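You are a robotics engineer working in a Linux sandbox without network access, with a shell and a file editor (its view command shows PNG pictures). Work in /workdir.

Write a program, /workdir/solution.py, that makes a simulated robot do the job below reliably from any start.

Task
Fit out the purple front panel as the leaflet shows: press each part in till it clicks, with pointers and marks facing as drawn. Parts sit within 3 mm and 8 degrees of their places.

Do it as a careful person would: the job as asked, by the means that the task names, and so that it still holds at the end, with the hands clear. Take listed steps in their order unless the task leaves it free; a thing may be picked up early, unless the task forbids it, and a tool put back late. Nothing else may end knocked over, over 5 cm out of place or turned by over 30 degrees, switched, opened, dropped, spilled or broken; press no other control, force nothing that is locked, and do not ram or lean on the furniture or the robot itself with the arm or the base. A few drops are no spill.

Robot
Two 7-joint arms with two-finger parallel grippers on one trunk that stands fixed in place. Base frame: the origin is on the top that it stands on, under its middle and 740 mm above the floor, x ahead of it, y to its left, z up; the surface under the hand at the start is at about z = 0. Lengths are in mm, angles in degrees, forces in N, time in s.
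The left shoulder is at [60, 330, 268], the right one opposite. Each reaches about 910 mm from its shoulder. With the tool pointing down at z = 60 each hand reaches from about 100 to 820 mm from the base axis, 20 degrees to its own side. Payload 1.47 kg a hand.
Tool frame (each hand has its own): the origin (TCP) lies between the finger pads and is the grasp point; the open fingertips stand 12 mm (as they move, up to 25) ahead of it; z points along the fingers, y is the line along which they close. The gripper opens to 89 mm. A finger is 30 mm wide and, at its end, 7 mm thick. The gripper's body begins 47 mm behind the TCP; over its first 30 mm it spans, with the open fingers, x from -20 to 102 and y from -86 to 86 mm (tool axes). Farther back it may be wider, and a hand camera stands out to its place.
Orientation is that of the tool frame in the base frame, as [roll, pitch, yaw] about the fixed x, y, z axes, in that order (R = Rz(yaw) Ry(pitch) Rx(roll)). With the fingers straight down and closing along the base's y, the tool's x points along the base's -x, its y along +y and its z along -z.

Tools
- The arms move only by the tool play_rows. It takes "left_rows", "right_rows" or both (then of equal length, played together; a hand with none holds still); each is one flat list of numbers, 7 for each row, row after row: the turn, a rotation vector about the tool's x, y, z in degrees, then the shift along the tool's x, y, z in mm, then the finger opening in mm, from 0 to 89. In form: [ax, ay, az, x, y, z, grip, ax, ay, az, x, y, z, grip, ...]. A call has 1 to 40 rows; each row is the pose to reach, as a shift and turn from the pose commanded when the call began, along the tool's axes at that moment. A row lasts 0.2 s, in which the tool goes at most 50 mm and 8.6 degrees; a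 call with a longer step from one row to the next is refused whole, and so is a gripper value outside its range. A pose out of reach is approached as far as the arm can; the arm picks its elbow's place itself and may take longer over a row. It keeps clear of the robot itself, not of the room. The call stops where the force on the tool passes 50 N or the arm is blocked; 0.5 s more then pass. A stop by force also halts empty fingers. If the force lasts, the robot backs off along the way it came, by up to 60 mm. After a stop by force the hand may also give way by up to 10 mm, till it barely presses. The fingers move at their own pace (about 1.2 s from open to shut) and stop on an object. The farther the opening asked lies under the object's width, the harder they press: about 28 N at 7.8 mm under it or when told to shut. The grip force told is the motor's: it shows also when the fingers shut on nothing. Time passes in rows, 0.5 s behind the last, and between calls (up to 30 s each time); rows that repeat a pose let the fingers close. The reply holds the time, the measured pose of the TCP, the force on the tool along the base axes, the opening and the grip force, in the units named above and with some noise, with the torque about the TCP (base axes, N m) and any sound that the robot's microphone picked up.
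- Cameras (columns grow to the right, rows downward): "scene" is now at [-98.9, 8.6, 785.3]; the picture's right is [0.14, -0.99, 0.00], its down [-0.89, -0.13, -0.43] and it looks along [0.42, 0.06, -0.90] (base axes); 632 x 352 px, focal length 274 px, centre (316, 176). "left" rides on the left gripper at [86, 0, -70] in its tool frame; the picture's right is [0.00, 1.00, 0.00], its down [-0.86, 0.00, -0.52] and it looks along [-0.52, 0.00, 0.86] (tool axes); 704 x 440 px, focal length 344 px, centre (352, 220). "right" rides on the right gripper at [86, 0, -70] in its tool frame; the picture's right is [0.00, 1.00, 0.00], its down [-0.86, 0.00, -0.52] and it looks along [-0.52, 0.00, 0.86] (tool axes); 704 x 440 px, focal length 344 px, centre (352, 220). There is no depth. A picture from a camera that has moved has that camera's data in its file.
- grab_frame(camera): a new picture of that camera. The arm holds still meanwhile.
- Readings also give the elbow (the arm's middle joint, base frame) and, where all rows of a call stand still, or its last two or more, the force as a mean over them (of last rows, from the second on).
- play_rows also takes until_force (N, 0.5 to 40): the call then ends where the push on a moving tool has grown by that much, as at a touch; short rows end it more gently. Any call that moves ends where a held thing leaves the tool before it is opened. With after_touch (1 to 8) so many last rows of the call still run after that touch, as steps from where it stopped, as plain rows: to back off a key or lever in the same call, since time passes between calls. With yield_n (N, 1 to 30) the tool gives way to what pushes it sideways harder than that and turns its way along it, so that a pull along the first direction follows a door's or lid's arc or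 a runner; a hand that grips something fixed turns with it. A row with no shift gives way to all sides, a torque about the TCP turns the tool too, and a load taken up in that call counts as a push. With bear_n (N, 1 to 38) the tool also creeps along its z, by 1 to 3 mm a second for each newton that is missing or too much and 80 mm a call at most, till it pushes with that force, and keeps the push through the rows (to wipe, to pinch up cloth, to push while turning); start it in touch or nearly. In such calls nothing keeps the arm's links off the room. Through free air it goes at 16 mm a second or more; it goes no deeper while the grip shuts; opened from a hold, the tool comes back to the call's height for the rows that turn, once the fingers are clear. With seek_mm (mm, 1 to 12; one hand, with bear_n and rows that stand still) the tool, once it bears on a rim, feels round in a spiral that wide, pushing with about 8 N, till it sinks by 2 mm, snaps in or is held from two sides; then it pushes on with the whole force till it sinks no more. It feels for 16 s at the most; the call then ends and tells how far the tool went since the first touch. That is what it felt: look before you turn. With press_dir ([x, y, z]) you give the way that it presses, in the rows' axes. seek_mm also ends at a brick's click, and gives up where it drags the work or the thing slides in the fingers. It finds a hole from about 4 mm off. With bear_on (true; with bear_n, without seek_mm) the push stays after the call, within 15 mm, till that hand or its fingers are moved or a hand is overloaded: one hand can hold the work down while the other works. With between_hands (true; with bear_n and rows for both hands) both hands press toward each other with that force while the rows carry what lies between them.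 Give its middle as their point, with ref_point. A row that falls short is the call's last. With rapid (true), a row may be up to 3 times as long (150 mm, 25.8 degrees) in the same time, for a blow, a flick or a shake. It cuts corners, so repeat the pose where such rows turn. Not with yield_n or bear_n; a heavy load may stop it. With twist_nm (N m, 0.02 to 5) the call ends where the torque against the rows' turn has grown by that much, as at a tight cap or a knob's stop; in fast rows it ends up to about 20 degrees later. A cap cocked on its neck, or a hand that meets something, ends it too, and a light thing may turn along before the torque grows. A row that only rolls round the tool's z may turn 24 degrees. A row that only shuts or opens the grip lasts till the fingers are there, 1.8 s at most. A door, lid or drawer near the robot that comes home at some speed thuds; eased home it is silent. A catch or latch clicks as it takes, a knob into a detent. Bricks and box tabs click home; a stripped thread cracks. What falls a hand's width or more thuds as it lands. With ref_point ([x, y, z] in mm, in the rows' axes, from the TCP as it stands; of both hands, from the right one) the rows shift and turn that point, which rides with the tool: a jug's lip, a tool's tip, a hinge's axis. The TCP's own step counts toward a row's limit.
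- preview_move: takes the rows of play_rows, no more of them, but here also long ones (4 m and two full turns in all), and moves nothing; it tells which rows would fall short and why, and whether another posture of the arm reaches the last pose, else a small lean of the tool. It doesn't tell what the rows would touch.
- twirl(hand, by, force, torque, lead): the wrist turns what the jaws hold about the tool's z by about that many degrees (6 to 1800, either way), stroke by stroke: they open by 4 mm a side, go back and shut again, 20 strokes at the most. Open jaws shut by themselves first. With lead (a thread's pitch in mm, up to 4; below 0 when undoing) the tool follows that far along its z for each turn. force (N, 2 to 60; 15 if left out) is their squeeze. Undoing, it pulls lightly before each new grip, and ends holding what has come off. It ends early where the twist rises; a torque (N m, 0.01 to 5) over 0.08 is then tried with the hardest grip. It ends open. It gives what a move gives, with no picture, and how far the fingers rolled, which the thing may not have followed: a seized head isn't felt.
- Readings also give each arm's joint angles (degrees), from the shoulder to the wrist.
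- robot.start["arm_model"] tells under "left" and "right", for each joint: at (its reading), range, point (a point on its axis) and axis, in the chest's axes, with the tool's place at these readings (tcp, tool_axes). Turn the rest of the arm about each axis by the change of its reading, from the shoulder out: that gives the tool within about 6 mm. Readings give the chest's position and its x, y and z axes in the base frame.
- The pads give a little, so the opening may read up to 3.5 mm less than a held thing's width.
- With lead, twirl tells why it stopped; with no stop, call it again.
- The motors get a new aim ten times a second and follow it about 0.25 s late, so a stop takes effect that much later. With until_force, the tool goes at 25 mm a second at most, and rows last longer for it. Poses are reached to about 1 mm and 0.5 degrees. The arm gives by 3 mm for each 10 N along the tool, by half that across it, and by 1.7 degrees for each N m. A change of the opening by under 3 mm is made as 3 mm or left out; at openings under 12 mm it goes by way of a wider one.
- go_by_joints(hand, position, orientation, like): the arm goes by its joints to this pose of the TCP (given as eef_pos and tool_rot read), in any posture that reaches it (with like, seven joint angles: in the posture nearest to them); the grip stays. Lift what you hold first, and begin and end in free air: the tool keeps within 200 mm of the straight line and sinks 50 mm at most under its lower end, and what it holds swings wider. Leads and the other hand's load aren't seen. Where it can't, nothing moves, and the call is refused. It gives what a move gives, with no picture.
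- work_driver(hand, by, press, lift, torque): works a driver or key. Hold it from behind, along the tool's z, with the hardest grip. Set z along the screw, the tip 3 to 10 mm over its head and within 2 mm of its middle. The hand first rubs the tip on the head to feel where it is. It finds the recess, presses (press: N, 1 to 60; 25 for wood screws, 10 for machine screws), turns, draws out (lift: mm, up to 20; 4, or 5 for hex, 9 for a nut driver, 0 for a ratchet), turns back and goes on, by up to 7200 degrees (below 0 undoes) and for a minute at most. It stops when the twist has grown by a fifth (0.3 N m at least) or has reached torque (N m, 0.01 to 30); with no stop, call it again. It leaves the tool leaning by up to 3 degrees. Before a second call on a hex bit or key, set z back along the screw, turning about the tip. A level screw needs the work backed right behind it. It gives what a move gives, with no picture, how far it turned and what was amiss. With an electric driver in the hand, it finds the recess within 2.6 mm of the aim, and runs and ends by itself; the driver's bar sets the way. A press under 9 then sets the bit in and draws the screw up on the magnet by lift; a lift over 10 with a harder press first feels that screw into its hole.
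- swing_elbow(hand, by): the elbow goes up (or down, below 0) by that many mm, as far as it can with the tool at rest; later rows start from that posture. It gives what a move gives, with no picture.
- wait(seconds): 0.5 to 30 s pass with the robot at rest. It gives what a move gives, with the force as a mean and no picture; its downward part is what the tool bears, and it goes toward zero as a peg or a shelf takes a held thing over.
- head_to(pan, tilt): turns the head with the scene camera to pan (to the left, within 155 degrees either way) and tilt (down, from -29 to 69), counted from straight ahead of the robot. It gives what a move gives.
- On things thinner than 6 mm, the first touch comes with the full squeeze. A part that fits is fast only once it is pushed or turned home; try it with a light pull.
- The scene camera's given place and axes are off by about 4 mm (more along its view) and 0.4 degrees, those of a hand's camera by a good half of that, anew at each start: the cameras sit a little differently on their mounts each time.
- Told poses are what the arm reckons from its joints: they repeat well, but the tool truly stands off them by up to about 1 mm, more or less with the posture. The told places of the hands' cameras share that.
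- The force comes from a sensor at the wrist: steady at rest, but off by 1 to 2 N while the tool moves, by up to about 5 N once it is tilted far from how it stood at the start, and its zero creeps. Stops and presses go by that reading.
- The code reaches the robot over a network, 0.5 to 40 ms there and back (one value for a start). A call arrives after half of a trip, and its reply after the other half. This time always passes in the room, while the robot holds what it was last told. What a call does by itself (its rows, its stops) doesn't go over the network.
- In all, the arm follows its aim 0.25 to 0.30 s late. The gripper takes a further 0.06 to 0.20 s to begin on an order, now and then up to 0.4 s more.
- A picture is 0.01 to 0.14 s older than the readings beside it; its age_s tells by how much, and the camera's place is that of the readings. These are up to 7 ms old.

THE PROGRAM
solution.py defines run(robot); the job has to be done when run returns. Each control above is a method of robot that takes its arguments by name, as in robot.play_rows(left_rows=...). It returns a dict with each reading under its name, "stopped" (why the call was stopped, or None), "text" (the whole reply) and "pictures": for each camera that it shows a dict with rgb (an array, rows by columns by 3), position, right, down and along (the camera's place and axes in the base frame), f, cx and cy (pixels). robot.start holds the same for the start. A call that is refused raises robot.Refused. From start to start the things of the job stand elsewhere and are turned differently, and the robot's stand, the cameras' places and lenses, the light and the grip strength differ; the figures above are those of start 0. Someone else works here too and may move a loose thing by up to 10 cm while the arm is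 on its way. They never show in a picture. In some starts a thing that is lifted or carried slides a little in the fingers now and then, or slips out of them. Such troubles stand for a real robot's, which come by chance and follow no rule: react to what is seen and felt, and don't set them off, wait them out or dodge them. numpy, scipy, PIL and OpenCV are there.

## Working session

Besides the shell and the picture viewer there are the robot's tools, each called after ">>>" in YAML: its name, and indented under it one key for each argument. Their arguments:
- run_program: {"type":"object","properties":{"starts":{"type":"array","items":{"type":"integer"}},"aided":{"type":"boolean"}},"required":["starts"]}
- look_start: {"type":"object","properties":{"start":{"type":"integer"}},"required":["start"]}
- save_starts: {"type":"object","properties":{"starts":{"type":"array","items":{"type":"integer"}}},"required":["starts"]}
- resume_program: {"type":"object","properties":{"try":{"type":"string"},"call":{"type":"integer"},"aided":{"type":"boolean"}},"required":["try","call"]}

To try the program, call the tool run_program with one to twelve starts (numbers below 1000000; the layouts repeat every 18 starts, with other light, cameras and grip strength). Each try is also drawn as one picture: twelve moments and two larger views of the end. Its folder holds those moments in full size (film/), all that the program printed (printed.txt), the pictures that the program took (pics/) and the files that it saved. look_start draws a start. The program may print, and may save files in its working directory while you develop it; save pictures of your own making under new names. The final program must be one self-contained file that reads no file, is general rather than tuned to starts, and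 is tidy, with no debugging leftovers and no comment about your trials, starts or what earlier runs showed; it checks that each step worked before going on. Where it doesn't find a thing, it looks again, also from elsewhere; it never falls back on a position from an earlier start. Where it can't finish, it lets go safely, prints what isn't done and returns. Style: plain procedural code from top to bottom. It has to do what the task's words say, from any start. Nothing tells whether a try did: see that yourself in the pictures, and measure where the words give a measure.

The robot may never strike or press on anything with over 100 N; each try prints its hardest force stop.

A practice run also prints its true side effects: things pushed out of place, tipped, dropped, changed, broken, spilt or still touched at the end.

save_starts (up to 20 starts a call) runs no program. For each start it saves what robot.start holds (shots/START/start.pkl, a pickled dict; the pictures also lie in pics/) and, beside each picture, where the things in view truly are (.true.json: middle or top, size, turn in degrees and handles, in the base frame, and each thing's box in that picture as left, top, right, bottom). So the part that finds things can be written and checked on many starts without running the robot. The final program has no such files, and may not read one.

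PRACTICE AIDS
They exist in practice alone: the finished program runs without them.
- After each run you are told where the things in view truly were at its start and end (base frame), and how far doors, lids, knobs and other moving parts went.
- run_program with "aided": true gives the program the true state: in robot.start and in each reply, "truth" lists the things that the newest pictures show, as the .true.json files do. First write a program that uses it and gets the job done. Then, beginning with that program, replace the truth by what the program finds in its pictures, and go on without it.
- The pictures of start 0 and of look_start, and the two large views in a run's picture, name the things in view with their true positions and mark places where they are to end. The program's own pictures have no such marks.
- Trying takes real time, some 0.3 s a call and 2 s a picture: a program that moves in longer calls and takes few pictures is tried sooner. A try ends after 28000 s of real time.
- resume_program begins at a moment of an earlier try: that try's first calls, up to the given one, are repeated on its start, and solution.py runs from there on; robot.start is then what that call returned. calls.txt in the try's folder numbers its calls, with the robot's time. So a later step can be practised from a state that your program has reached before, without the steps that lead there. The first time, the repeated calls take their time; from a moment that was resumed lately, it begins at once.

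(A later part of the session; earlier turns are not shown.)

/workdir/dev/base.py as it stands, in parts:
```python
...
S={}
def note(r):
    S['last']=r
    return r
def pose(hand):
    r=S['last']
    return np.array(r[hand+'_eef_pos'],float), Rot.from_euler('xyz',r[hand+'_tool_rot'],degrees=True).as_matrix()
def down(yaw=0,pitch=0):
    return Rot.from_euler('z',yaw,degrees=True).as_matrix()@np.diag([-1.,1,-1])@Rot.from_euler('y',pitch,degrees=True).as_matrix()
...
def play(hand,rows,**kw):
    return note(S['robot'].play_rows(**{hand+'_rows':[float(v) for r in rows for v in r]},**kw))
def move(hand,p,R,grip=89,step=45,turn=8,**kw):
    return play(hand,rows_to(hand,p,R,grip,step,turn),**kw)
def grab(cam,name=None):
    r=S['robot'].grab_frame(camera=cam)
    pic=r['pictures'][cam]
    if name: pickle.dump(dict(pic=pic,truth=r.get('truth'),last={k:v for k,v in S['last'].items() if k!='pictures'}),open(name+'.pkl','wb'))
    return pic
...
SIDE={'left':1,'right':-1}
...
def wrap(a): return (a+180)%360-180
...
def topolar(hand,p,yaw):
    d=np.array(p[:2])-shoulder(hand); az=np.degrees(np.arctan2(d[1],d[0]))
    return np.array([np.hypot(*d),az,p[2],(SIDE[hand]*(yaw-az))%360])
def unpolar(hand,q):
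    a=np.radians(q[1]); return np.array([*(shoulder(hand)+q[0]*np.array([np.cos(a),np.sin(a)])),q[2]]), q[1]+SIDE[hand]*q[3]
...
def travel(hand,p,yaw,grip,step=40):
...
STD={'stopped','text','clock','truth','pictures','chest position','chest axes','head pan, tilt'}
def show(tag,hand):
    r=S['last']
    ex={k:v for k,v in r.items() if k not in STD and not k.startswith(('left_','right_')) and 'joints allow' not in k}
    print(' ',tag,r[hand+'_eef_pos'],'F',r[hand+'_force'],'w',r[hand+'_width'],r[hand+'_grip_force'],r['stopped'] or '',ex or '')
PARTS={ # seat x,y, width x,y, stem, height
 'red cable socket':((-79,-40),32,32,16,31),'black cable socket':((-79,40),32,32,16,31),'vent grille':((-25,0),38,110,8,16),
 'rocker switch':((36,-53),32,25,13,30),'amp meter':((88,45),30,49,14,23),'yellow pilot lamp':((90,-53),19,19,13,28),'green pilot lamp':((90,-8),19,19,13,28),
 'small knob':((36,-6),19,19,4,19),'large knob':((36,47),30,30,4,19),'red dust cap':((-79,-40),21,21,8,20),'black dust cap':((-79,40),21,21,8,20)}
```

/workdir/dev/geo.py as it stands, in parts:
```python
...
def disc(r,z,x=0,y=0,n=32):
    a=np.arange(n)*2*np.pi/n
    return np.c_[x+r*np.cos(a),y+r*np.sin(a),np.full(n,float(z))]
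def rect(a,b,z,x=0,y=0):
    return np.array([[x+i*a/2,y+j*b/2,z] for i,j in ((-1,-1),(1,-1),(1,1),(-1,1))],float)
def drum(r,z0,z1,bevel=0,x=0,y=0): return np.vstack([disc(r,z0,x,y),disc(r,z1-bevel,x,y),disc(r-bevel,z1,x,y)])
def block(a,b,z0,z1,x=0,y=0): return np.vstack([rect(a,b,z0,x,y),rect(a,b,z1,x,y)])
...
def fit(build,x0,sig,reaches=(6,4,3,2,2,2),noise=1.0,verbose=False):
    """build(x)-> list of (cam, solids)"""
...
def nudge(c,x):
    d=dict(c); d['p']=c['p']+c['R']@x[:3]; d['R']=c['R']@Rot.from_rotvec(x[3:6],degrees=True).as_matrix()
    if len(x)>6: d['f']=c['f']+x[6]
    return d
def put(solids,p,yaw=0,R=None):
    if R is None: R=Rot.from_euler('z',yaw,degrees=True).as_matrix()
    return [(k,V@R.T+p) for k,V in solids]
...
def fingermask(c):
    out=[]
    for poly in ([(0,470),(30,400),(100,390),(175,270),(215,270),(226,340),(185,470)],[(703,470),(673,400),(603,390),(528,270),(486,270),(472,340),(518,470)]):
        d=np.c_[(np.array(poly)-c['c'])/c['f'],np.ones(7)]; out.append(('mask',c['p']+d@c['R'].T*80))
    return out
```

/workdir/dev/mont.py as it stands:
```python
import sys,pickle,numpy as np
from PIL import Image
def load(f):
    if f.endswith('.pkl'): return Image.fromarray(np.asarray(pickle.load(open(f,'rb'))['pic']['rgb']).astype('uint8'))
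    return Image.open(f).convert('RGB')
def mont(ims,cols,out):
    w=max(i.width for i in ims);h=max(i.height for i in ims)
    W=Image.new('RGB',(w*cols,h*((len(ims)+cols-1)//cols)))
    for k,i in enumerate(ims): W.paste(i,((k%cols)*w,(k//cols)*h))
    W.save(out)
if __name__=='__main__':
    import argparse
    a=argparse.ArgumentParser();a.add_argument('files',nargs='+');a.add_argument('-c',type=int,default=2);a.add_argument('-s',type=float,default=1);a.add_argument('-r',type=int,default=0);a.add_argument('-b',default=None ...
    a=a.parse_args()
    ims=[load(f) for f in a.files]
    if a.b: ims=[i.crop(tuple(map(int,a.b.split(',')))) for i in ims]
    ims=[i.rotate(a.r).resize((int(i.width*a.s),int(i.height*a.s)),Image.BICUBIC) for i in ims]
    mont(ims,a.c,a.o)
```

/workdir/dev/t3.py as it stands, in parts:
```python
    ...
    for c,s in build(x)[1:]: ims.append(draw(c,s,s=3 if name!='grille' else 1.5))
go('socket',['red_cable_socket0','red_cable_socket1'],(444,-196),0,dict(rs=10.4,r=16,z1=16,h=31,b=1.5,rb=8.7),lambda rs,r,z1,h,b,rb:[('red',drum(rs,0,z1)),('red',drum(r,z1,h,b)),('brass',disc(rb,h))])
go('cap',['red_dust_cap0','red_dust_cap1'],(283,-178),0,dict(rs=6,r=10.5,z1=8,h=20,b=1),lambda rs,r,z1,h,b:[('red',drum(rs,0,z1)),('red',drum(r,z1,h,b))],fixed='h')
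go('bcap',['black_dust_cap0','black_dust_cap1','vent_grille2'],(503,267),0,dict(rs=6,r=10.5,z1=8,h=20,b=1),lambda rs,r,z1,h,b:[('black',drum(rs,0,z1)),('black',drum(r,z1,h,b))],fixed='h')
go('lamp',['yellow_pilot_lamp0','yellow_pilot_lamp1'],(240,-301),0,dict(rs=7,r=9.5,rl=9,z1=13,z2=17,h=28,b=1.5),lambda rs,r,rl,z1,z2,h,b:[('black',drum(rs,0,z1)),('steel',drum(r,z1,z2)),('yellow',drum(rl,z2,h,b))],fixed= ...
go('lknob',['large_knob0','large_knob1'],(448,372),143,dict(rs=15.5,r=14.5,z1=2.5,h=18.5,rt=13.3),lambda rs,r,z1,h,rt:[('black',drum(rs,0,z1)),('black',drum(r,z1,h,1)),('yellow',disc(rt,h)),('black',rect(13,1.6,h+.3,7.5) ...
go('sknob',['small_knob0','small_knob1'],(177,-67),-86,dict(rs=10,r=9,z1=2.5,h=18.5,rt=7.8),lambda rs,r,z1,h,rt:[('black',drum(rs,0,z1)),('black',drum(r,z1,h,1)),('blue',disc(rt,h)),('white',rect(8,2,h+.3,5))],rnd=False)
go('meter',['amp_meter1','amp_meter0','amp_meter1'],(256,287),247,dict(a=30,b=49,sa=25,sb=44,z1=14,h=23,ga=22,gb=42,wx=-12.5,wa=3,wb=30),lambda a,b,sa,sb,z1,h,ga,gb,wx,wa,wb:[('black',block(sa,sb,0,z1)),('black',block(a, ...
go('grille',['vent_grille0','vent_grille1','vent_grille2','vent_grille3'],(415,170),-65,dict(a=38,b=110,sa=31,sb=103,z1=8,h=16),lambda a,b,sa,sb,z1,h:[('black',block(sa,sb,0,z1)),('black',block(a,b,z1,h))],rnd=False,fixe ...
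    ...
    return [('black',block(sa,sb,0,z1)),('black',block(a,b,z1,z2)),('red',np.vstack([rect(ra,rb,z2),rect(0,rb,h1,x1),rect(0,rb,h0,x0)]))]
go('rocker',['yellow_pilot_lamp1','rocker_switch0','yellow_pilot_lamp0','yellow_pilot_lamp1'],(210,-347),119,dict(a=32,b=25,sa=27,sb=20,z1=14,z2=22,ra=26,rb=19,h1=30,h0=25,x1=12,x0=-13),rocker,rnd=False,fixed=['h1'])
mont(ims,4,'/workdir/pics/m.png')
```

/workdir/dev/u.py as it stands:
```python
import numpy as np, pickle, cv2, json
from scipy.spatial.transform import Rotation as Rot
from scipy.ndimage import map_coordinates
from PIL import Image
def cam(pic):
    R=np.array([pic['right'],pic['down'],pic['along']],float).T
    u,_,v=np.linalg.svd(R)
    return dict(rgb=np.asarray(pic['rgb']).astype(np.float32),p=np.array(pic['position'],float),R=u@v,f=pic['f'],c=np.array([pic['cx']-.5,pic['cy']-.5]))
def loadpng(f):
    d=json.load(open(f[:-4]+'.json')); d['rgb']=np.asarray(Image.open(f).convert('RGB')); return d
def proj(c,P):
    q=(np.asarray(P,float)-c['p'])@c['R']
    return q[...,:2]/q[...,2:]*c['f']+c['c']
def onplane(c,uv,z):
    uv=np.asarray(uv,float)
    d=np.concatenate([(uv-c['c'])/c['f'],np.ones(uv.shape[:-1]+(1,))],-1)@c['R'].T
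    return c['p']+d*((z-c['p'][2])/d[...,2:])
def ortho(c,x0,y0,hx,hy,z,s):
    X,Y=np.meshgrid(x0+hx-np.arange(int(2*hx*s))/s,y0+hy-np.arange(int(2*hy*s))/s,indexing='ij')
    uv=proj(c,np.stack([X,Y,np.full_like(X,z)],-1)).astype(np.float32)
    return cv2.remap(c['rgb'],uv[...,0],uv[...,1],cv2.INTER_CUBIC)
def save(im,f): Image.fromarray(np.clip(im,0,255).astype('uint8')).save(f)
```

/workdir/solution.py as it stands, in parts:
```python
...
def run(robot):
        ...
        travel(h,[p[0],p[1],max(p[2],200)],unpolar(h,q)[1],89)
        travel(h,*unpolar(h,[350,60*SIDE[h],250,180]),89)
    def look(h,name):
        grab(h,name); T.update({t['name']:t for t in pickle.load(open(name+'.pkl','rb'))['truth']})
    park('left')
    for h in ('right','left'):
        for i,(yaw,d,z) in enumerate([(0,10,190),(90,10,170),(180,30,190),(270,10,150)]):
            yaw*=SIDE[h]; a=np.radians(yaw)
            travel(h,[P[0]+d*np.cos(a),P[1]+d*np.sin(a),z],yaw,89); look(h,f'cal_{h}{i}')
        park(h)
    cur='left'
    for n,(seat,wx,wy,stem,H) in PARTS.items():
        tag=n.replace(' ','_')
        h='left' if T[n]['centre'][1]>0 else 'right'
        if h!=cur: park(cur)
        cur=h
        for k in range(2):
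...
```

View /workdir/pics/m.png

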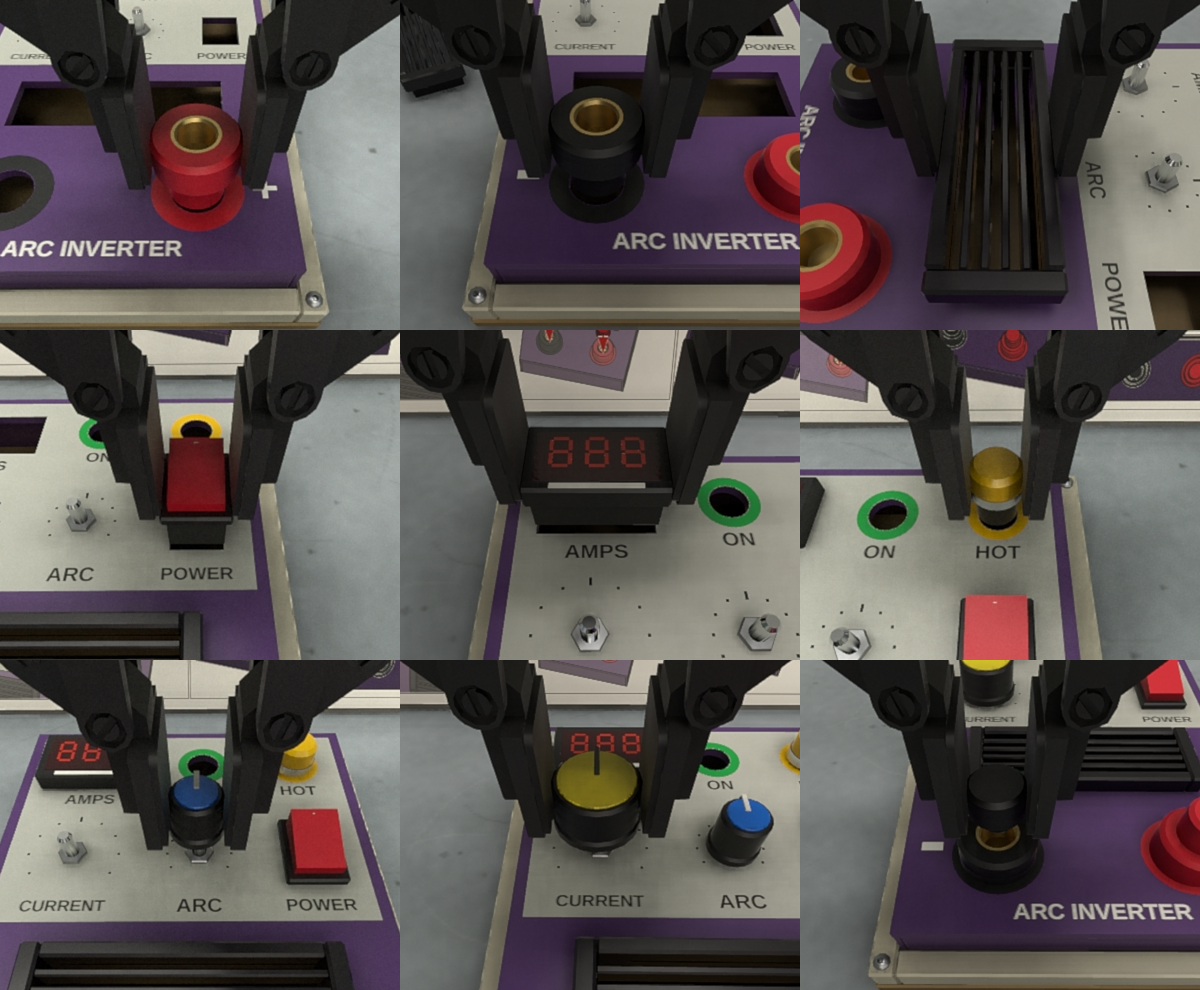

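```bash
cd /workdir; cat > dev/t4.py <<'EOF'
from geo import *
from mont import mont
np.set_printoptions(suppress=True,linewidth=200)
def LD(n,run='006'): return pickle.load(open(f'/workdir/runs/{run}_start1/{n}.pkl','rb'))
PANEL=[('purple',block(230,160,-14,0)),('plate',rect(106,150,0,58)),('green',disc(12.2,0,90,-8)),('hole',disc(7.6,0,90,-8)),('yellow',disc(12.2,0,90,-53)),('hole',disc(7.6,0,90,-53)),
     ('hole',rect(26,45,0,88,45)),('hole',rect(28,21,0,36,-53)),('hole',rect(32,104,0,-25)),('grey',disc(19.5,0,-79,40)),('hole',disc(10.8,0,-79,40)),('red',disc(19.5,0,-79,-40)),('hole',disc(10.8,0,-79,-40))]
N={}
for h in ('right','left'):
    C=[cam(LD(f'cal_{h}{i}')['pic']) for i in range(4)]
    x=fit(lambda x:[(nudge(c,x[:7]),put(PANEL,x[7:10],x[10])+fingermask(c)) for c in C],[0]*7+[345,5,37,0],[3,3,3,.3,.3,.3,.01,3,3,3,1])
    print(h,x.round(2),fit.sd.round(2),fit.med); N[h]=x[:7]
    for c in C:
        c=nudge(c,N[h]); print('   ',fit(lambda x:[(c,put(PANEL,x[:3],x[3])+fingermask(c))],[345,5,37,0],[3,3,3,1]).round(2),fit.med.round(2))
pickle.dump(N,open('nudge1.pkl','wb'))
def L(n,run='006'):
    d=LD(n,run); c=cam(d['pic']); h=min(N,key=lambda h:np.linalg.norm(c['p']-d['last'][h+'_eef_pos'])); c=nudge(c,N[h])
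    c['tp']=np.array(d['last'][h+'_eef_pos']); c['tR']=Rot.from_euler('xyz',d['last'][h+'_tool_rot'],degrees=True).as_matrix(); c['w']=d['last'][h+'_width']; c['h']=h
    return c
def tip(w): return 12+np.sqrt(55**2-(35.465-(89-w)/2)**2)-42.04
def fingers(c,col='mask',g=2,dz=0,dy=0,hx=15,t=7,dx=0):
    w=c['w'];z=tip(w)+dz;out=[]
    for s in(-1,1):
        out.append((col,np.vstack([rect(2*hx+g,t+g,z+g/2,dx,dy+s*(w/2+t/2+g/2)),rect(2*hx+g,t+3+g,z-30,dx,dy+s*(w/2+t/2+1.5+g/2))])))
        out.append(('mask',np.vstack([rect(34,12,z-20,0,s*(w/2+6)),rect(36,24,z-40,0,s*(w/2+12)),rect(36,50,z-100,0,s*(w/2+25))])))
    return put(out,c['tp'],R=c['tR'])
if __name__=='__main__':
  for n in ['red_cable_socket_pre','amp_meter_pre','yellow_pilot_lamp_pre','large_knob_pre','red_dust_cap_pre','black_dust_cap_pre','red_dust_cap_shut','large_knob_shut']:
    c=L(n); print(n,c['h'],fit(lambda x:[(c,fingers(c,'black',0,*x))],[0,0,15,7],[2,2,2,2]).round(2))
  ims=[]
  def go(name,files,pos,yaw,G,model,fixed=(),rnd=True):
    C=[L(f,'004' if f[-1].isdigit() else '006') for f in files]; n=len(C)
    def build(x):
        g=dict(zip(G,x[2*n+1:]))
        return [(c,put(model(**g),[*(x[:2]+(x[2*i:2*i+2] if i else 0)),0],x[2*n])+fingers(c)) for i,c in enumerate(C)]
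    x=list(pos)+[0,0]*(n-1)+[yaw]+list(G.values()); s=[5,5]+[.1,.1]*(n-1)
    x=fit(build,x,s+[.01 if rnd else 3]+[.001]*len(G),reaches=(10,8,6,4))
    x=fit(build,x,s+[.01 if rnd else 3]+[.001 if k in fixed else 1.5 for k in G],reaches=(4,4,3,3,2,2,2))
    print(name,x[:2*n+1].round(1),{k:round(float(v),1) for k,v in zip(G,x[2*n+1:])},round(fit.q,2))
  F=lambda n,k=2:[n+s for s in ['_look','_pre','_shut']+[str(i) for i in range(k)]]
  go('socket',F('red_cable_socket'),(444,-196),0,dict(rs=10.4,r=16,z1=16,h=30,b=1.5,rb=8.7,hb=31),lambda rs,r,z1,h,b,rb,hb:[('red',drum(rs,0,z1)),('red',drum(r,z1,h,b)),('brass',disc(rb,hb))])
  go('bsocket',F('black_cable_socket',0),(495,24),0,dict(rs=10.4,r=16,z1=16,h=30,b=1.5,rb=8.7,hb=31),lambda rs,r,z1,h,b,rb,hb:[('black',drum(rs,0,z1)),('black',drum(r,z1,h,b)),('brass',disc(rb,hb))])
  go('cap',F('red_dust_cap'),(283,-178),0,dict(rs=6,r=10.5,z1=8,h=20,b=1),lambda rs,r,z1,h,b:[('red',drum(rs,0,z1)),('red',drum(r,z1,h,b))],fixed='h')
  go('bcap',F('black_dust_cap'),(503,267),0,dict(rs=6,r=10.5,z1=8,h=20,b=1),lambda rs,r,z1,h,b:[('black',drum(rs,0,z1)),('black',drum(r,z1,h,b))],fixed='h')
  go('lamp',F('yellow_pilot_lamp'),(240,-301),0,dict(rs=7,r=9.5,rl=9,z1=12,z2=17,h=28,b=1.5,hl=24),lambda rs,r,rl,z1,z2,h,b,hl:[('black',drum(rs,0,z1)),('steel',drum(r,z1,z2)),('yellow',np.vstack([drum(rl,z2,hl),disc(rl-b,h)]))],fixed=['r'])
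  go('lknob',F('large_knob'),(448,372),143,dict(rs=15.5,r=14.5,z1=2.5,h=18.5,rt=13.3,ht=18.5),lambda rs,r,z1,h,rt,ht:[('black',drum(rs,0,z1)),('black',drum(r,z1,h,1)),('yellow',disc(rt,ht)),('black',rect(13,1.6,ht+.3,7.5))],rnd=False)
  go('sknob',F('small_knob'),(177,-67),-86,dict(rs=10,r=9,z1=2.5,h=18.5,rt=7.8,ht=18.5),lambda rs,r,z1,h,rt,ht:[('black',drum(rs,0,z1)),('black',drum(r,z1,h,1)),('blue',disc(rt,ht)),('white',rect(8,2,ht+.3,5))],rnd=False)
  go('meter',F('amp_meter'),(256,287),247,dict(a=30,b=49,sa=25,sb=44,z1=13,h=23,wx=-12.5,wa=3,wb=30,wh=23),lambda a,b,sa,sb,z1,h,wh,wx,wa,wb:[('black',block(sa,sb,0,z1)),('black',block(a,b,z1,h)),('white',rect(wa,wb,wh,wx))],rnd=False)
  go('grille',F('vent_grille',4),(415,170),-65,dict(a=38,b=110,sa=31,sb=103,z1=6,h=16),lambda a,b,sa,sb,z1,h:[('black',block(sa,sb,0,z1)),('black',block(a,b,z1,h))],rnd=False)
  def rocker(a,b,sa,sb,z1,z2,ra,rb,h1,h0,x1,x0,xc):
    return [('black',block(sa,sb,0,z1)),('black',block(a,b,z1,z2)),('red',np.vstack([rect(ra,rb,z2,xc),rect(0,rb,h1,x1),rect(0,rb,h0,x0)]))]
  G=dict(a=32,b=25,sa=27,sb=20,z1=15,z2=22,ra=25,rb=18,h1=30,h0=25,x1=12,x0=-13,xc=0)
  go('rocker',['yellow_pilot_lamp1','rocker_switch0','yellow_pilot_lamp0'],(211,-347),119,G,rocker,rnd=False,fixed=['h1'])
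  go('rocker',F('rocker_switch',0),(285,-355),124,G,rocker,rnd=False,fixed=['h1'])
  c=L('cal_right3'); save(np.hstack([ortho(L(n),381,5+20.5,15,45,37,7) for n in('cal_right3','cal_left1')]),'/workdir/pics/m.png')
EOF
cd dev; time python3 t4.py
```

```text
right [ -0.29   2.34   0.43   0.17  -0.31   0.38  -0.   346.45   4.55  37.54  -0.41] [0.15 1.   1.67 0.02 0.05 0.08 0.01 0.01 0.01 1.95 0.09] 0.19199363481661466
    [346.41   4.59  37.44  -0.41] 0.19
    [346.47   4.57  37.64  -0.42] 0.17
    [346.33   4.56  37.58  -0.39] 0.13
    [346.52   4.55  37.34  -0.4 ] 0.24
left [ -1.87  -0.73   4.7    0.46   0.34  -0.55  -0.   344.35   4.57  37.76   0.5 ] [0.16 1.05 1.75 0.02 0.06 0.08 0.01 0.01 0.01 2.04 0.09] 0.24764421372425974
    [344.38   4.41  37.66   0.49] 0.22
    [344.37   4.62  37.59   0.49] 0.2
    [344.11   4.57  37.98   0.58] 0.14
    [344.42   4.72  37.84   0.49] 0.22
red_cable_socket_pre right [-0.75 -0.87 14.57  6.21]
amp_meter_pre left [-0.8  -0.27 14.58  6.39]
yellow_pilot_lamp_pre right [-1.36 -0.98 14.78  6.14]
large_knob_pre left [-0.94  1.1  15.06  6.03]
red_dust_cap_pre right [-1.6   0.02 14.05  6.13]
black_dust_cap_pre left [-1.37  0.46 14.96  6.36]
red_dust_cap_shut right [-1.5   0.67 14.23  5.54]
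large_knob_shut left [-3.75  0.92 16.91  5.11]
socket [ 445.2 -197.    -0.5    0.1   -0.5    0.3    1.1   -0.2    0.5   -0.4    0. ] {'rs': 9.7, 'r': 15.9, 'z1': 18.3, 'h': 32.2, 'b': 3.0, 'rb': 8.6, 'hb': 31.1} 0.86
bsocket [494.7  23.5   0.1   0.3   0.2   0.1  -0. ] {'rs': 9.8, 'r': 15.6, 'z1': 17.4, 'h': 31.3, 'b': 1.5, 'rb': 8.6, 'hb': 31.1} 0.68
cap [ 286.  -178.6   -0.    -0.1   -0.2    0.2    0.2    0.1   -0.    -0.1   -0. ] {'rs': 4.7, 'r': 10.3, 'z1': 7.9, 'h': 20.0, 'b': 1.5} 0.87
bcap [502.4 266.6   0.1   0.1   0.2  -0.    0.1   0.2  -0.1  -0.   -0. ] {'rs': 4.8, 'r': 10.3, 'z1': 7.9, 'h': 20.0, 'b': 1.5} 0.81
lamp [ 241.6 -301.8   -0.1   -0.    -0.1    0.2    0.2   -0.     0.1   -0.5    0. ] {'rs': 6.9, 'r': 9.5, 'rl': 9.1, 'z1': 12.9, 'z2': 17.0, 'h': 27.1, 'b': 2.3, 'hl': 24.6} 0.73
lknob [447.3 371.6   0.1  -0.2  -0.1  -0.1   0.2   0.2   0.    0.6 143.6] {'rs': 15.7, 'r': 14.8, 'z1': 3.6, 'h': 18.2, 'rt': 13.0, 'ht': 18.4} 0.9
sknob [178.8 -67.5   0.2   0.   -0.3  -0.    0.1   0.8   0.1  -0.4 -87. ] {'rs': 10.3, 'r': 9.5, 'z1': 2.9, 'h': 18.1, 'rt': 7.5, 'ht': 18.4} 0.85
meter [255.3 286.1  -0.2   0.1   0.1  -0.2   0.    0.   -0.1  -0.1 247.1] {'a': 29.9, 'b': 48.7, 'sa': 23.8, 'sb': 45.1, 'z1': 15.1, 'h': 22.1, 'wx': -12.9, 'wa': 2.3, 'wb': 30.2, 'wh': 23.2} 0.84
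grille [414.5 169.8  -0.    0.    0.5  -0.4  -0.2  -0.1  -0.2   0.4  -0.   -0.4   0.    0.2 -64.3] {'a': 37.7, 'b': 108.7, 'sa': 29.9, 'sb': 101.9, 'z1': 6.1, 'h': 15.5} 0.76
rocker [ 212.5 -347.7    0.5    0.1   -0.1   -0.2  118.3] {'a': 31.6, 'b': 24.1, 'sa': 27.1, 'sb': 21.2, 'z1': 13.4, 'z2': 19.7, 'ra': 23.6, 'rb': 17.2, 'h1': 30.0, 'h0': 24.9, 'x1': 12.4, 'x0': -12.4, 'xc': 0.3} 0.64
rocker [ 286.2 -355.7   -0.1    0.     0.1    0.1  124. ] {'a': 30.4, 'b': 24.6, 'sa': 26.2, 'sb': 21.0, 'z1': 15.6, 'z2': 19.9, 'ra': 24.1, 'rb': 19.1, 'h1': 30.0, 'h0': 25.3, 'x1': 12.0, 'x0': -13.2, 'xc': 1.7} 0.83
real	0m6.637s
user	0m6.929s
sys	0m0.279s
```

```bash
cd /workdir; sed -i "s/and 'joints allow' not in k}/and 'joints allow' not in k and 'stopped' not in k}/; s/r\['stopped'\] or '',ex/(r['stopped'] or '').split('): ')[-1][:45],ex/" dev/base.py
cat dev/base.py > solution.py; cat >> solution.py <<'EOF'
def run(robot):
    S['robot']=robot; note(robot.start); h='right'; G=9
    show('start',h)
    for i in range(9):
        play(h,[[0,0,0,0,0,1.5,G]]*3); show('step',h)
        if abs(S['last'][h+'_force'][2])>32: break
    print(S['last']['text'])
    play(h,[[0]*6+[G]]*3,bear_n=1); show('bear1',h)
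    play(h,[[0,0,0,0,0,-3,G]]*3); show('pull',h)
    play(h,[[0]*6+[30]]); show('open',h)
    play(h,[[0,0,0,0,0,-30,30]]*2); play(h,[[0]*6+[0]]); show('shut',h)
    play(h,[[0,0,0,0,0,z,0] for z in np.arange(1,25,1)],until_force=3); show('touch top',h)
    play(h,[[0]*6+[0]]*3,bear_n=28); show('bear',h)
    play(h,[[0,0,0,0,0,-30,0]]*2)
    move(h,[266,5,100],down(0),0);move(h,[266,5,70],down(0),0)
    play(h,[[0,0,0,0,0,z,0] for z in np.arange(1,25,1)],until_force=3); show('touch panel',h)
    move(h,[266,5,100],down(0),0);move(h,[350,-150,100],down(0),0);move(h,[350,-150,35],down(0),0)
    play(h,[[0,0,0,0,0,z,0] for z in np.arange(1,25,1)],until_force=3); show('touch table',h)
    move(h,[350,-150,100],down(0),0)
EOF
```

```text
(no output)
```

>>> resume_program:
  try: "runs/006_start1"
  call: 179

```text
start 1: the program ran to its end; ended at 324 s after 25 calls; force stops 0; side effects: none; picture: runs/007_start1/film.png
truly, at the start (base frame, mm): black cable socket middle [495.0, 24.0, 16.0], turned -162.0 degrees; black dust cap middle [503.0, 267.0, 10.0], turned 29.0 degrees; red cable socket middle [444.0, -196.0, 16.0], turned 27.0 degrees; red dust cap middle [283.0, -178.0, 10.0], turned -142.0 degrees; green pilot lamp middle [124.0, -165.0, 14.0], turned 24.0 degrees; yellow pilot lamp middle [240.0, -301.0, 14.0], turned -98.0 degrees; large knob middle [448.0, 372.0, 9.0], turned 53.0 degrees; small knob middle [177.0, -67.0, 9.0], turned -176.0 degrees; rocker switch middle [285.0, -355.0, 15.0], turned 34.0 degrees; amp meter middle [256.0, 287.0, 12.0], turned 157.0 degrees; vent grille middle [415.0, 170.0, 8.0], turned -155.0 degrees; front panel middle [345.0, 5.0, 30.0], turned -90.0 degrees; leaflet middle [629.0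, 5.0, 133.0], turned -90.0 degrees
truly, at the end (base frame, mm): black cable socket middle [266.0, 45.0, 37.0], turned -162.0 degrees; black dust cap middle [503.0, 267.0, 10.0], turned 29.0 degrees; red cable socket middle [266.0, -35.0, 36.0], turned -33.0 degrees; red dust cap middle [283.0, -178.0, 10.0], turned -142.0 degrees; green pilot lamp middle [124.0, -165.0, 14.0], turned 24.0 degrees; yellow pilot lamp middle [435.0, -48.0, 39.0], turned -178.0 degrees; large knob middle [448.0, 372.0, 9.0], turned 53.0 degrees; small knob middle [381.0, -1.0, 50.0], turned -90.0 degrees; rocker switch middle [381.0, -48.0, 37.0], turned -90.0 degrees; amp meter middle [433.0, 50.0, 36.0], turned -90.0 degrees; vent grille middle [320.0, 5.0, 39.0], turned -90.0 degrees; front panel middle [345.0, 5.0, 30.0], turned -90.0 degrees; large flange nut middle [240.0, 605.0, 6.0], turned -73.0 degrees; terminal boot middle [255.0, 545.0, 14.0], turned -10.0 degrees; large flange nut middle [295.0, 605.0, 6.0], turned -39.0 degrees; thermal switch middle [330.0, 550.0, 10.0], turned -90.0 degrees
.5], [32.0, -436.3, 276.7], [298.5, -216.7, 340.2], [298.5, -216.7, 340.2], [354.8, -165.7, 243.2]], 'axis': [[0.0, 0.0, 1.0], [-0.896, 0.444, 0.0], [-0.2254, -0.4548, 0.8616], [-0.6512, 0.7281, 0.214], [0.7397, 0.672, -0.0353], [-0.6724, 0.7402, -0.0016], [0.0005, -0.0017, -1.0]], 'slides': [False, False, False, False, False, False, False], 'tcp': [354.9, -166.0, 93.4], 'tool_axes': [[-1.0, 0.0006, -0.0005], [0.0006, 1.0, -0.0017], [0.0005, -0.0017, -1.0]]}}}
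  step [381.4, -2.4, 70.5] F [0.1, -1.5, 2.9] w 20.1 27.6  
  step [381.4, -2.3, 70.5] F [-0.6, -3.3, 6.9] w 20.1 27.5  
  step [381.4, -2.2, 70.5] F [-1.0, -4.1, 8.9] w 20.1 27.7  
  step [381.9, -1.5, 70.5] F [-1.2, -4.8, 12.7] w 20.1 27.9  
  step [381.9, -1.5, 70.5] F [-1.9, -4.6, 14.6] w 20.1 27.6  
  step [381.9, -1.5, 70.5] F [-2.5, -6.4, 18.7] w 20.1 27.6  
  step [381.9, -1.5, 70.5] F [-2.9, -7.4, 20.9] w 20.1 27.6  
  step [382.2, -1.5, 69.3] F [-3.1, -8.1, 22.7] w 20.1 28.3  
  step [382.5, -1.2, 68.0] F [-3.1, -7.9, 22.7] w 20.1 27.9  
clock: 299.9
left_eef_pos: [235.4, 633.1, 250.6]
left_tool_rot: [-179.8, 0.5, 60.1]
left_force: [-0.2, 0.5, 0.0]
left_mean force: [-0.23, 0.46, -0.07]
left_ft_torque: [-0.06, -0.04, 0.01]
left_width: 88.9
left_grip_force: 0.1
left_joint angles: [6.3, -43.5, -52.1, 133.9, -33.6, 79.1, 31.0]
left_elbow: [-112.9, 391.0, 503.1]
right_eef_pos: [382.5, -1.2, 68.0]
right_tool_rot: [178.7, 0.6, 180.0]
right_force: [-3.1, -7.9, 22.7]
right_mean force: [-3.17, -7.91, 22.68]
right_ft_torque: [-0.15, 0.1, 0.0]
right_width: 20.1
right_grip_force: 27.9
right_joint angles: [149.6, -67.8, -92.5, 125.2, -73.5, 74.2, -87.7]
right_elbow: [320.9, -421.8, 377.0]
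right joints allow a turn about the tool's z of: [290.0, -90.0]
chest position: [0.0, 0.2, 267.8]
chest axes: [[1.0, 0.0, 0.0003], [0.0, 1.0, 0.0], [-0.0003, 0.0, 1.0]]
head pan, tilt: [1.0, 63.0]
  bear1 [381.8, -2.4, 68.0] F [2.4, 0.7, 0.4] w 20.1 27.7  
  pull [381.7, -2.2, 70.0] F [0.6, 0.3, -3.0] w 20.1 27.6  
  open [381.7, -2.2, 71.6] F [0.2, -0.6, 0.2] w 30.0 0.1  
  shut [381.4, -3.3, 101.4] F [0.2, -0.6, 0.2] w 0.0 22.3  
  touch top [381.1, -2.4, 84.3] F [0.0, -1.0, 1.0] w 0.0 22.5 the force on the tool changed by as much as w 
  bear [381.9, -1.3, 83.7] F [-4.0, -9.7, 26.9] w 0.0 22.7  
  touch panel [266.0, 5.8, 63.0] F [-0.1, -0.8, 0.6] w 0.0 22.9 the force on the tool changed by as much as w 
  touch table [351.1, -149.3, 24.9] F [-0.2, -0.6, 0.7] w 0.0 22.6 the force on the tool changed by as much as w
```

```bash
cd /workdir; cat runs/007*/printed.txt | grep -v '^left\|^chest\|^head' | cut -c1-230 | head -24
```

```text
  start [381.3, -2.4, 70.5] F [0.8, -0.9, 0.4] w 20.1 28.2 it sank and bears again, or is held from two  {'the right tool went since the first touch': [0.0, -1.6, -1.4], 'heard': 'snap', 'arm_model': {'left': {'at': [60.82, -20.22
  step [381.4, -2.4, 70.5] F [0.1, -1.5, 2.9] w 20.1 27.6  
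  step [381.4, -2.3, 70.5] F [-0.6, -3.3, 6.9] w 20.1 27.5  
  step [381.4, -2.2, 70.5] F [-1.0, -4.1, 8.9] w 20.1 27.7  
  step [381.9, -1.5, 70.5] F [-1.2, -4.8, 12.7] w 20.1 27.9  
  step [381.9, -1.5, 70.5] F [-1.9, -4.6, 14.6] w 20.1 27.6  
  step [381.9, -1.5, 70.5] F [-2.5, -6.4, 18.7] w 20.1 27.6  
  step [381.9, -1.5, 70.5] F [-2.9, -7.4, 20.9] w 20.1 27.6  
  step [382.2, -1.5, 69.3] F [-3.1, -8.1, 22.7] w 20.1 28.3  
  step [382.5, -1.2, 68.0] F [-3.1, -7.9, 22.7] w 20.1 27.9  
clock: 299.9
right_eef_pos: [382.5, -1.2, 68.0]
right_tool_rot: [178.7, 0.6, 180.0]
right_force: [-3.1, -7.9, 22.7]
right_mean force: [-3.17, -7.91, 22.68]
right_ft_torque: [-0.15, 0.1, 0.0]
right_width: 20.1
right_grip_force: 27.9
right_joint angles: [149.6, -67.8, -92.5, 125.2, -73.5, 74.2, -87.7]
right_elbow: [320.9, -421.8, 377.0]
right joints allow a turn about the tool's z of: [290.0, -90.0]
  bear1 [381.8, -2.4, 68.0] F [2.4, 0.7, 0.4] w 20.1 27.7  
  pull [381.7, -2.2, 70.0] F [0.6, 0.3, -3.0] w 20.1 27.6  
  open [381.7, -2.2, 71.6] F [0.2, -0.6, 0.2] w 30.0 0.1  
```

```bash
cd /workdir; cat >> dev/base.py <<'EOF'
STD|={'arm_model'}
def note(r):
    S['last']=r
    if r.get('heard') not in (None,'snap') or (r['stopped'] and 'as was asked' not in r['stopped'] and 'it sank' not in r['stopped']): print('  !!',r['clock'],r.get('heard'),r['stopped'],r['left_eef_pos'],r['right_eef_pos'])
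    return r
def jump(hand,p,yaw):
    r,az,z,rel=topolar(hand,p,yaw)
    a,b=r-76,z+246.8-268; d=np.hypot(a,b); base=np.arctan2(a,b)
    al=base-np.arccos(np.clip((297.7**2+d*d-351.2**2)/(2*297.7*d),-1,1)); be=base+np.arccos(np.clip((351.2**2+d*d-297.7**2)/(2*351.2*d),-1,1))
    q2=np.degrees(al)-10.2; q24=np.degrees(be)+12.7
    like=[-SIDE[hand]*az,q2,0,q24-q2,0,180-q24,np.clip(rel-180,-172,172)]
    t=S['last']['clock']; t0=time.time()
    try: r=note(S['robot'].go_by_joints(hand=hand,position=[float(v) for v in p],orientation=[float(v) for v in Rot.from_matrix(down(yaw)).as_euler('xyz',degrees=True)],like=[float(v) for v in like]))
    except S['robot'].Refused as e:
        print('refused',e); return travel(hand,p,yaw,89)
    print('   jump',round(r['clock']-t,1),round(time.time()-t0,1),(np.array(r[hand+'_joint angles'])-like).round(),(pose(hand)[0]-p).round(1))
EOF
cat dev/base.py > solution.py; cat >> solution.py <<'EOF'
def run(robot):
    S['robot']=robot; note(robot.start); t00=time.time()
    T={t['name']:t for t in robot.start['truth']}
    P=np.array(T['front panel']['centre'][:2])
    def park(h): jump(h,*unpolar(h,[380,80*SIDE[h],280,180]))
    def look(h,name):
        grab(h,name); T.update({t['name']:t for t in pickle.load(open(name+'.pkl','rb'))['truth']})
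    park('left');park('right'); look('scene','scene')
    for h in ('right','left'):
        s=SIDE[h]
        for i,(x,y,yaw) in enumerate([(400,330,20),(300,200,150)]):
            jump(h,[x,y*s,260],yaw*s); look(h,f'survey_{h}{i}')
        for i,(yaw,dx,dy,z) in enumerate([(180,-50,0,170),(90,40,20,130),(0,-20,-40,200),(0,40,50,130)]):
            jump(h,[P[0]+dx,P[1]+dy*s,z],yaw*s); look(h,f'cal_{h}{i}')
        if h=='right': park(h)
    cur='left'
    for n,(seat,wx,wy,stem,H) in PARTS.items():
        tag=n.replace(' ','_')
        if n not in T: continue
        h='left' if T[n]['centre'][1]>0 else 'right'
        if topolar(h,T[n]['centre'],0)[0]<185 or np.hypot(*T[n]['centre'][:2])<140: continue
        if h!=cur: park(cur)
        cur=h
        for k in range(2):
            c=T[n]['centre']; head=T[n]['yaw']+90
            if 'knob' in n or wx!=wy:
                opts=[90,270] if 'grille' in n else [0,90,180,270] if wx!=wy else range(0,360,15)
                def cost(g):
                    rel=[topolar(h,c,head+g)[3],topolar(h,[*(P+seat),0],g)[3]]
                    return sum(1000*(abs(r-180)>168) for r in rel)+abs(wrap(g))+.3*abs(wrap(head+g))+(c[0]-P[0]>80)*3*abs(wrap(head+g))
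                g=min(opts,key=cost); y0=head+g; y1=g
            else:
                g=0; y0=min((0,60,-60,90,-90),key=lambda y:abs(topolar(h,c,y)[3]-180)>160); y1=0
            w=wy if g%180==0 else wx
            zg=stem+2+tip(w)
            if k==0: jump(h,[c[0],c[1],130],y0); look(h,tag+'_look')
        print(n,h,round(y0),y1,'zg',round(zg,1),S['last']['clock'],round(time.time()-t00))
        if topolar(h,c,0)[0]<180: continue
        travel(h,[c[0],c[1],130],y0,w+16)
        move(h,[c[0],c[1],zg+30],down(y0),w+16,step=15)
        move(h,[c[0],c[1],zg],down(y0),w+16,step=5,until_force=6)
        if S['last']['stopped']: print('blocked'); move(h,[c[0],c[1],130],down(y0),w+16); play(h,[[0]*6+[89]]); continue
        play(h,[[0]*6+[0]]); show('shut',h); look(h,tag+'_shut')
        G=0
        move(h,[c[0],c[1],105],down(y0),G,step=25)
        t=P+seat; rim=51 if 'knob' in n else 52 if 'cap' in n else 37
        if S['last'][h+'_width']>w-4 and not S['last']['stopped']: travel(h,[*t,105],y1,G)
        if S['last'][h+'_width']>w-4 and not S['last']['stopped']: move(h,[*t,zg+rim+6],down(y1),G,step=15)
        if S['last'][h+'_width']<w-4 or S['last']['stopped']:
            show('LOST',h); play(h,[[0,0,0,0,0,-z,89] for z in (10,20,30,40,50,60)]); look(h,tag+'_lost'); print('  ',T[n]); continue
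        move(h,[*t,zg+rim+5],down(y1),G); look(h,tag+'_hover'); print('   held',(T[n]['centre']-pose(h)[0]+[0,0,zg-H/2]).round(1),T[n]['yaw'],T[n]['tilt'])
        play(h,[[0,0,0,0,0,z,G] for z in np.arange(2,28,2)],until_force=4); show(f'touch {zg+rim-pose(h)[0][2]:.1f}',h)
        r=play(h,[[0]*6+[G]]*2,bear_n=28,seek_mm=3); show(f'seek {zg+rim-pose(h)[0][2]:.1f}',h)
        play(h,[[0]*6+[w+8]]); 
        if r.get('heard')!='snap':
            move(h,[*t,100],down(y1),w+8,step=15); play(h,[[0]*6+[0]]); look(h,tag+'_loose'); print('  loose',T[n]['centre'],T[n]['yaw'],T[n]['tilt'],T[n]['foot_top_z'])
            play(h,[[0,0,0,0,0,z,G] for z in np.arange(3,38,3)],until_force=4); show('top',h)
            play(h,[[0]*6+[G]]*3,bear_n=32); show('bear',h)
        play(h,[[0,0,0,0,0,-z,w+8] for z in (10,30)]+[[0,0,0,0,0,-z,89] for z in (45,60,70,70)]); look(h,tag+'_done'); print('  ',T[n]['centre'],T[n]['yaw'],T[n]['tilt'],T[n]['foot_top_z'])
    park(cur)
    print('\n'*1500)
EOF
```

```text
(no output)
```

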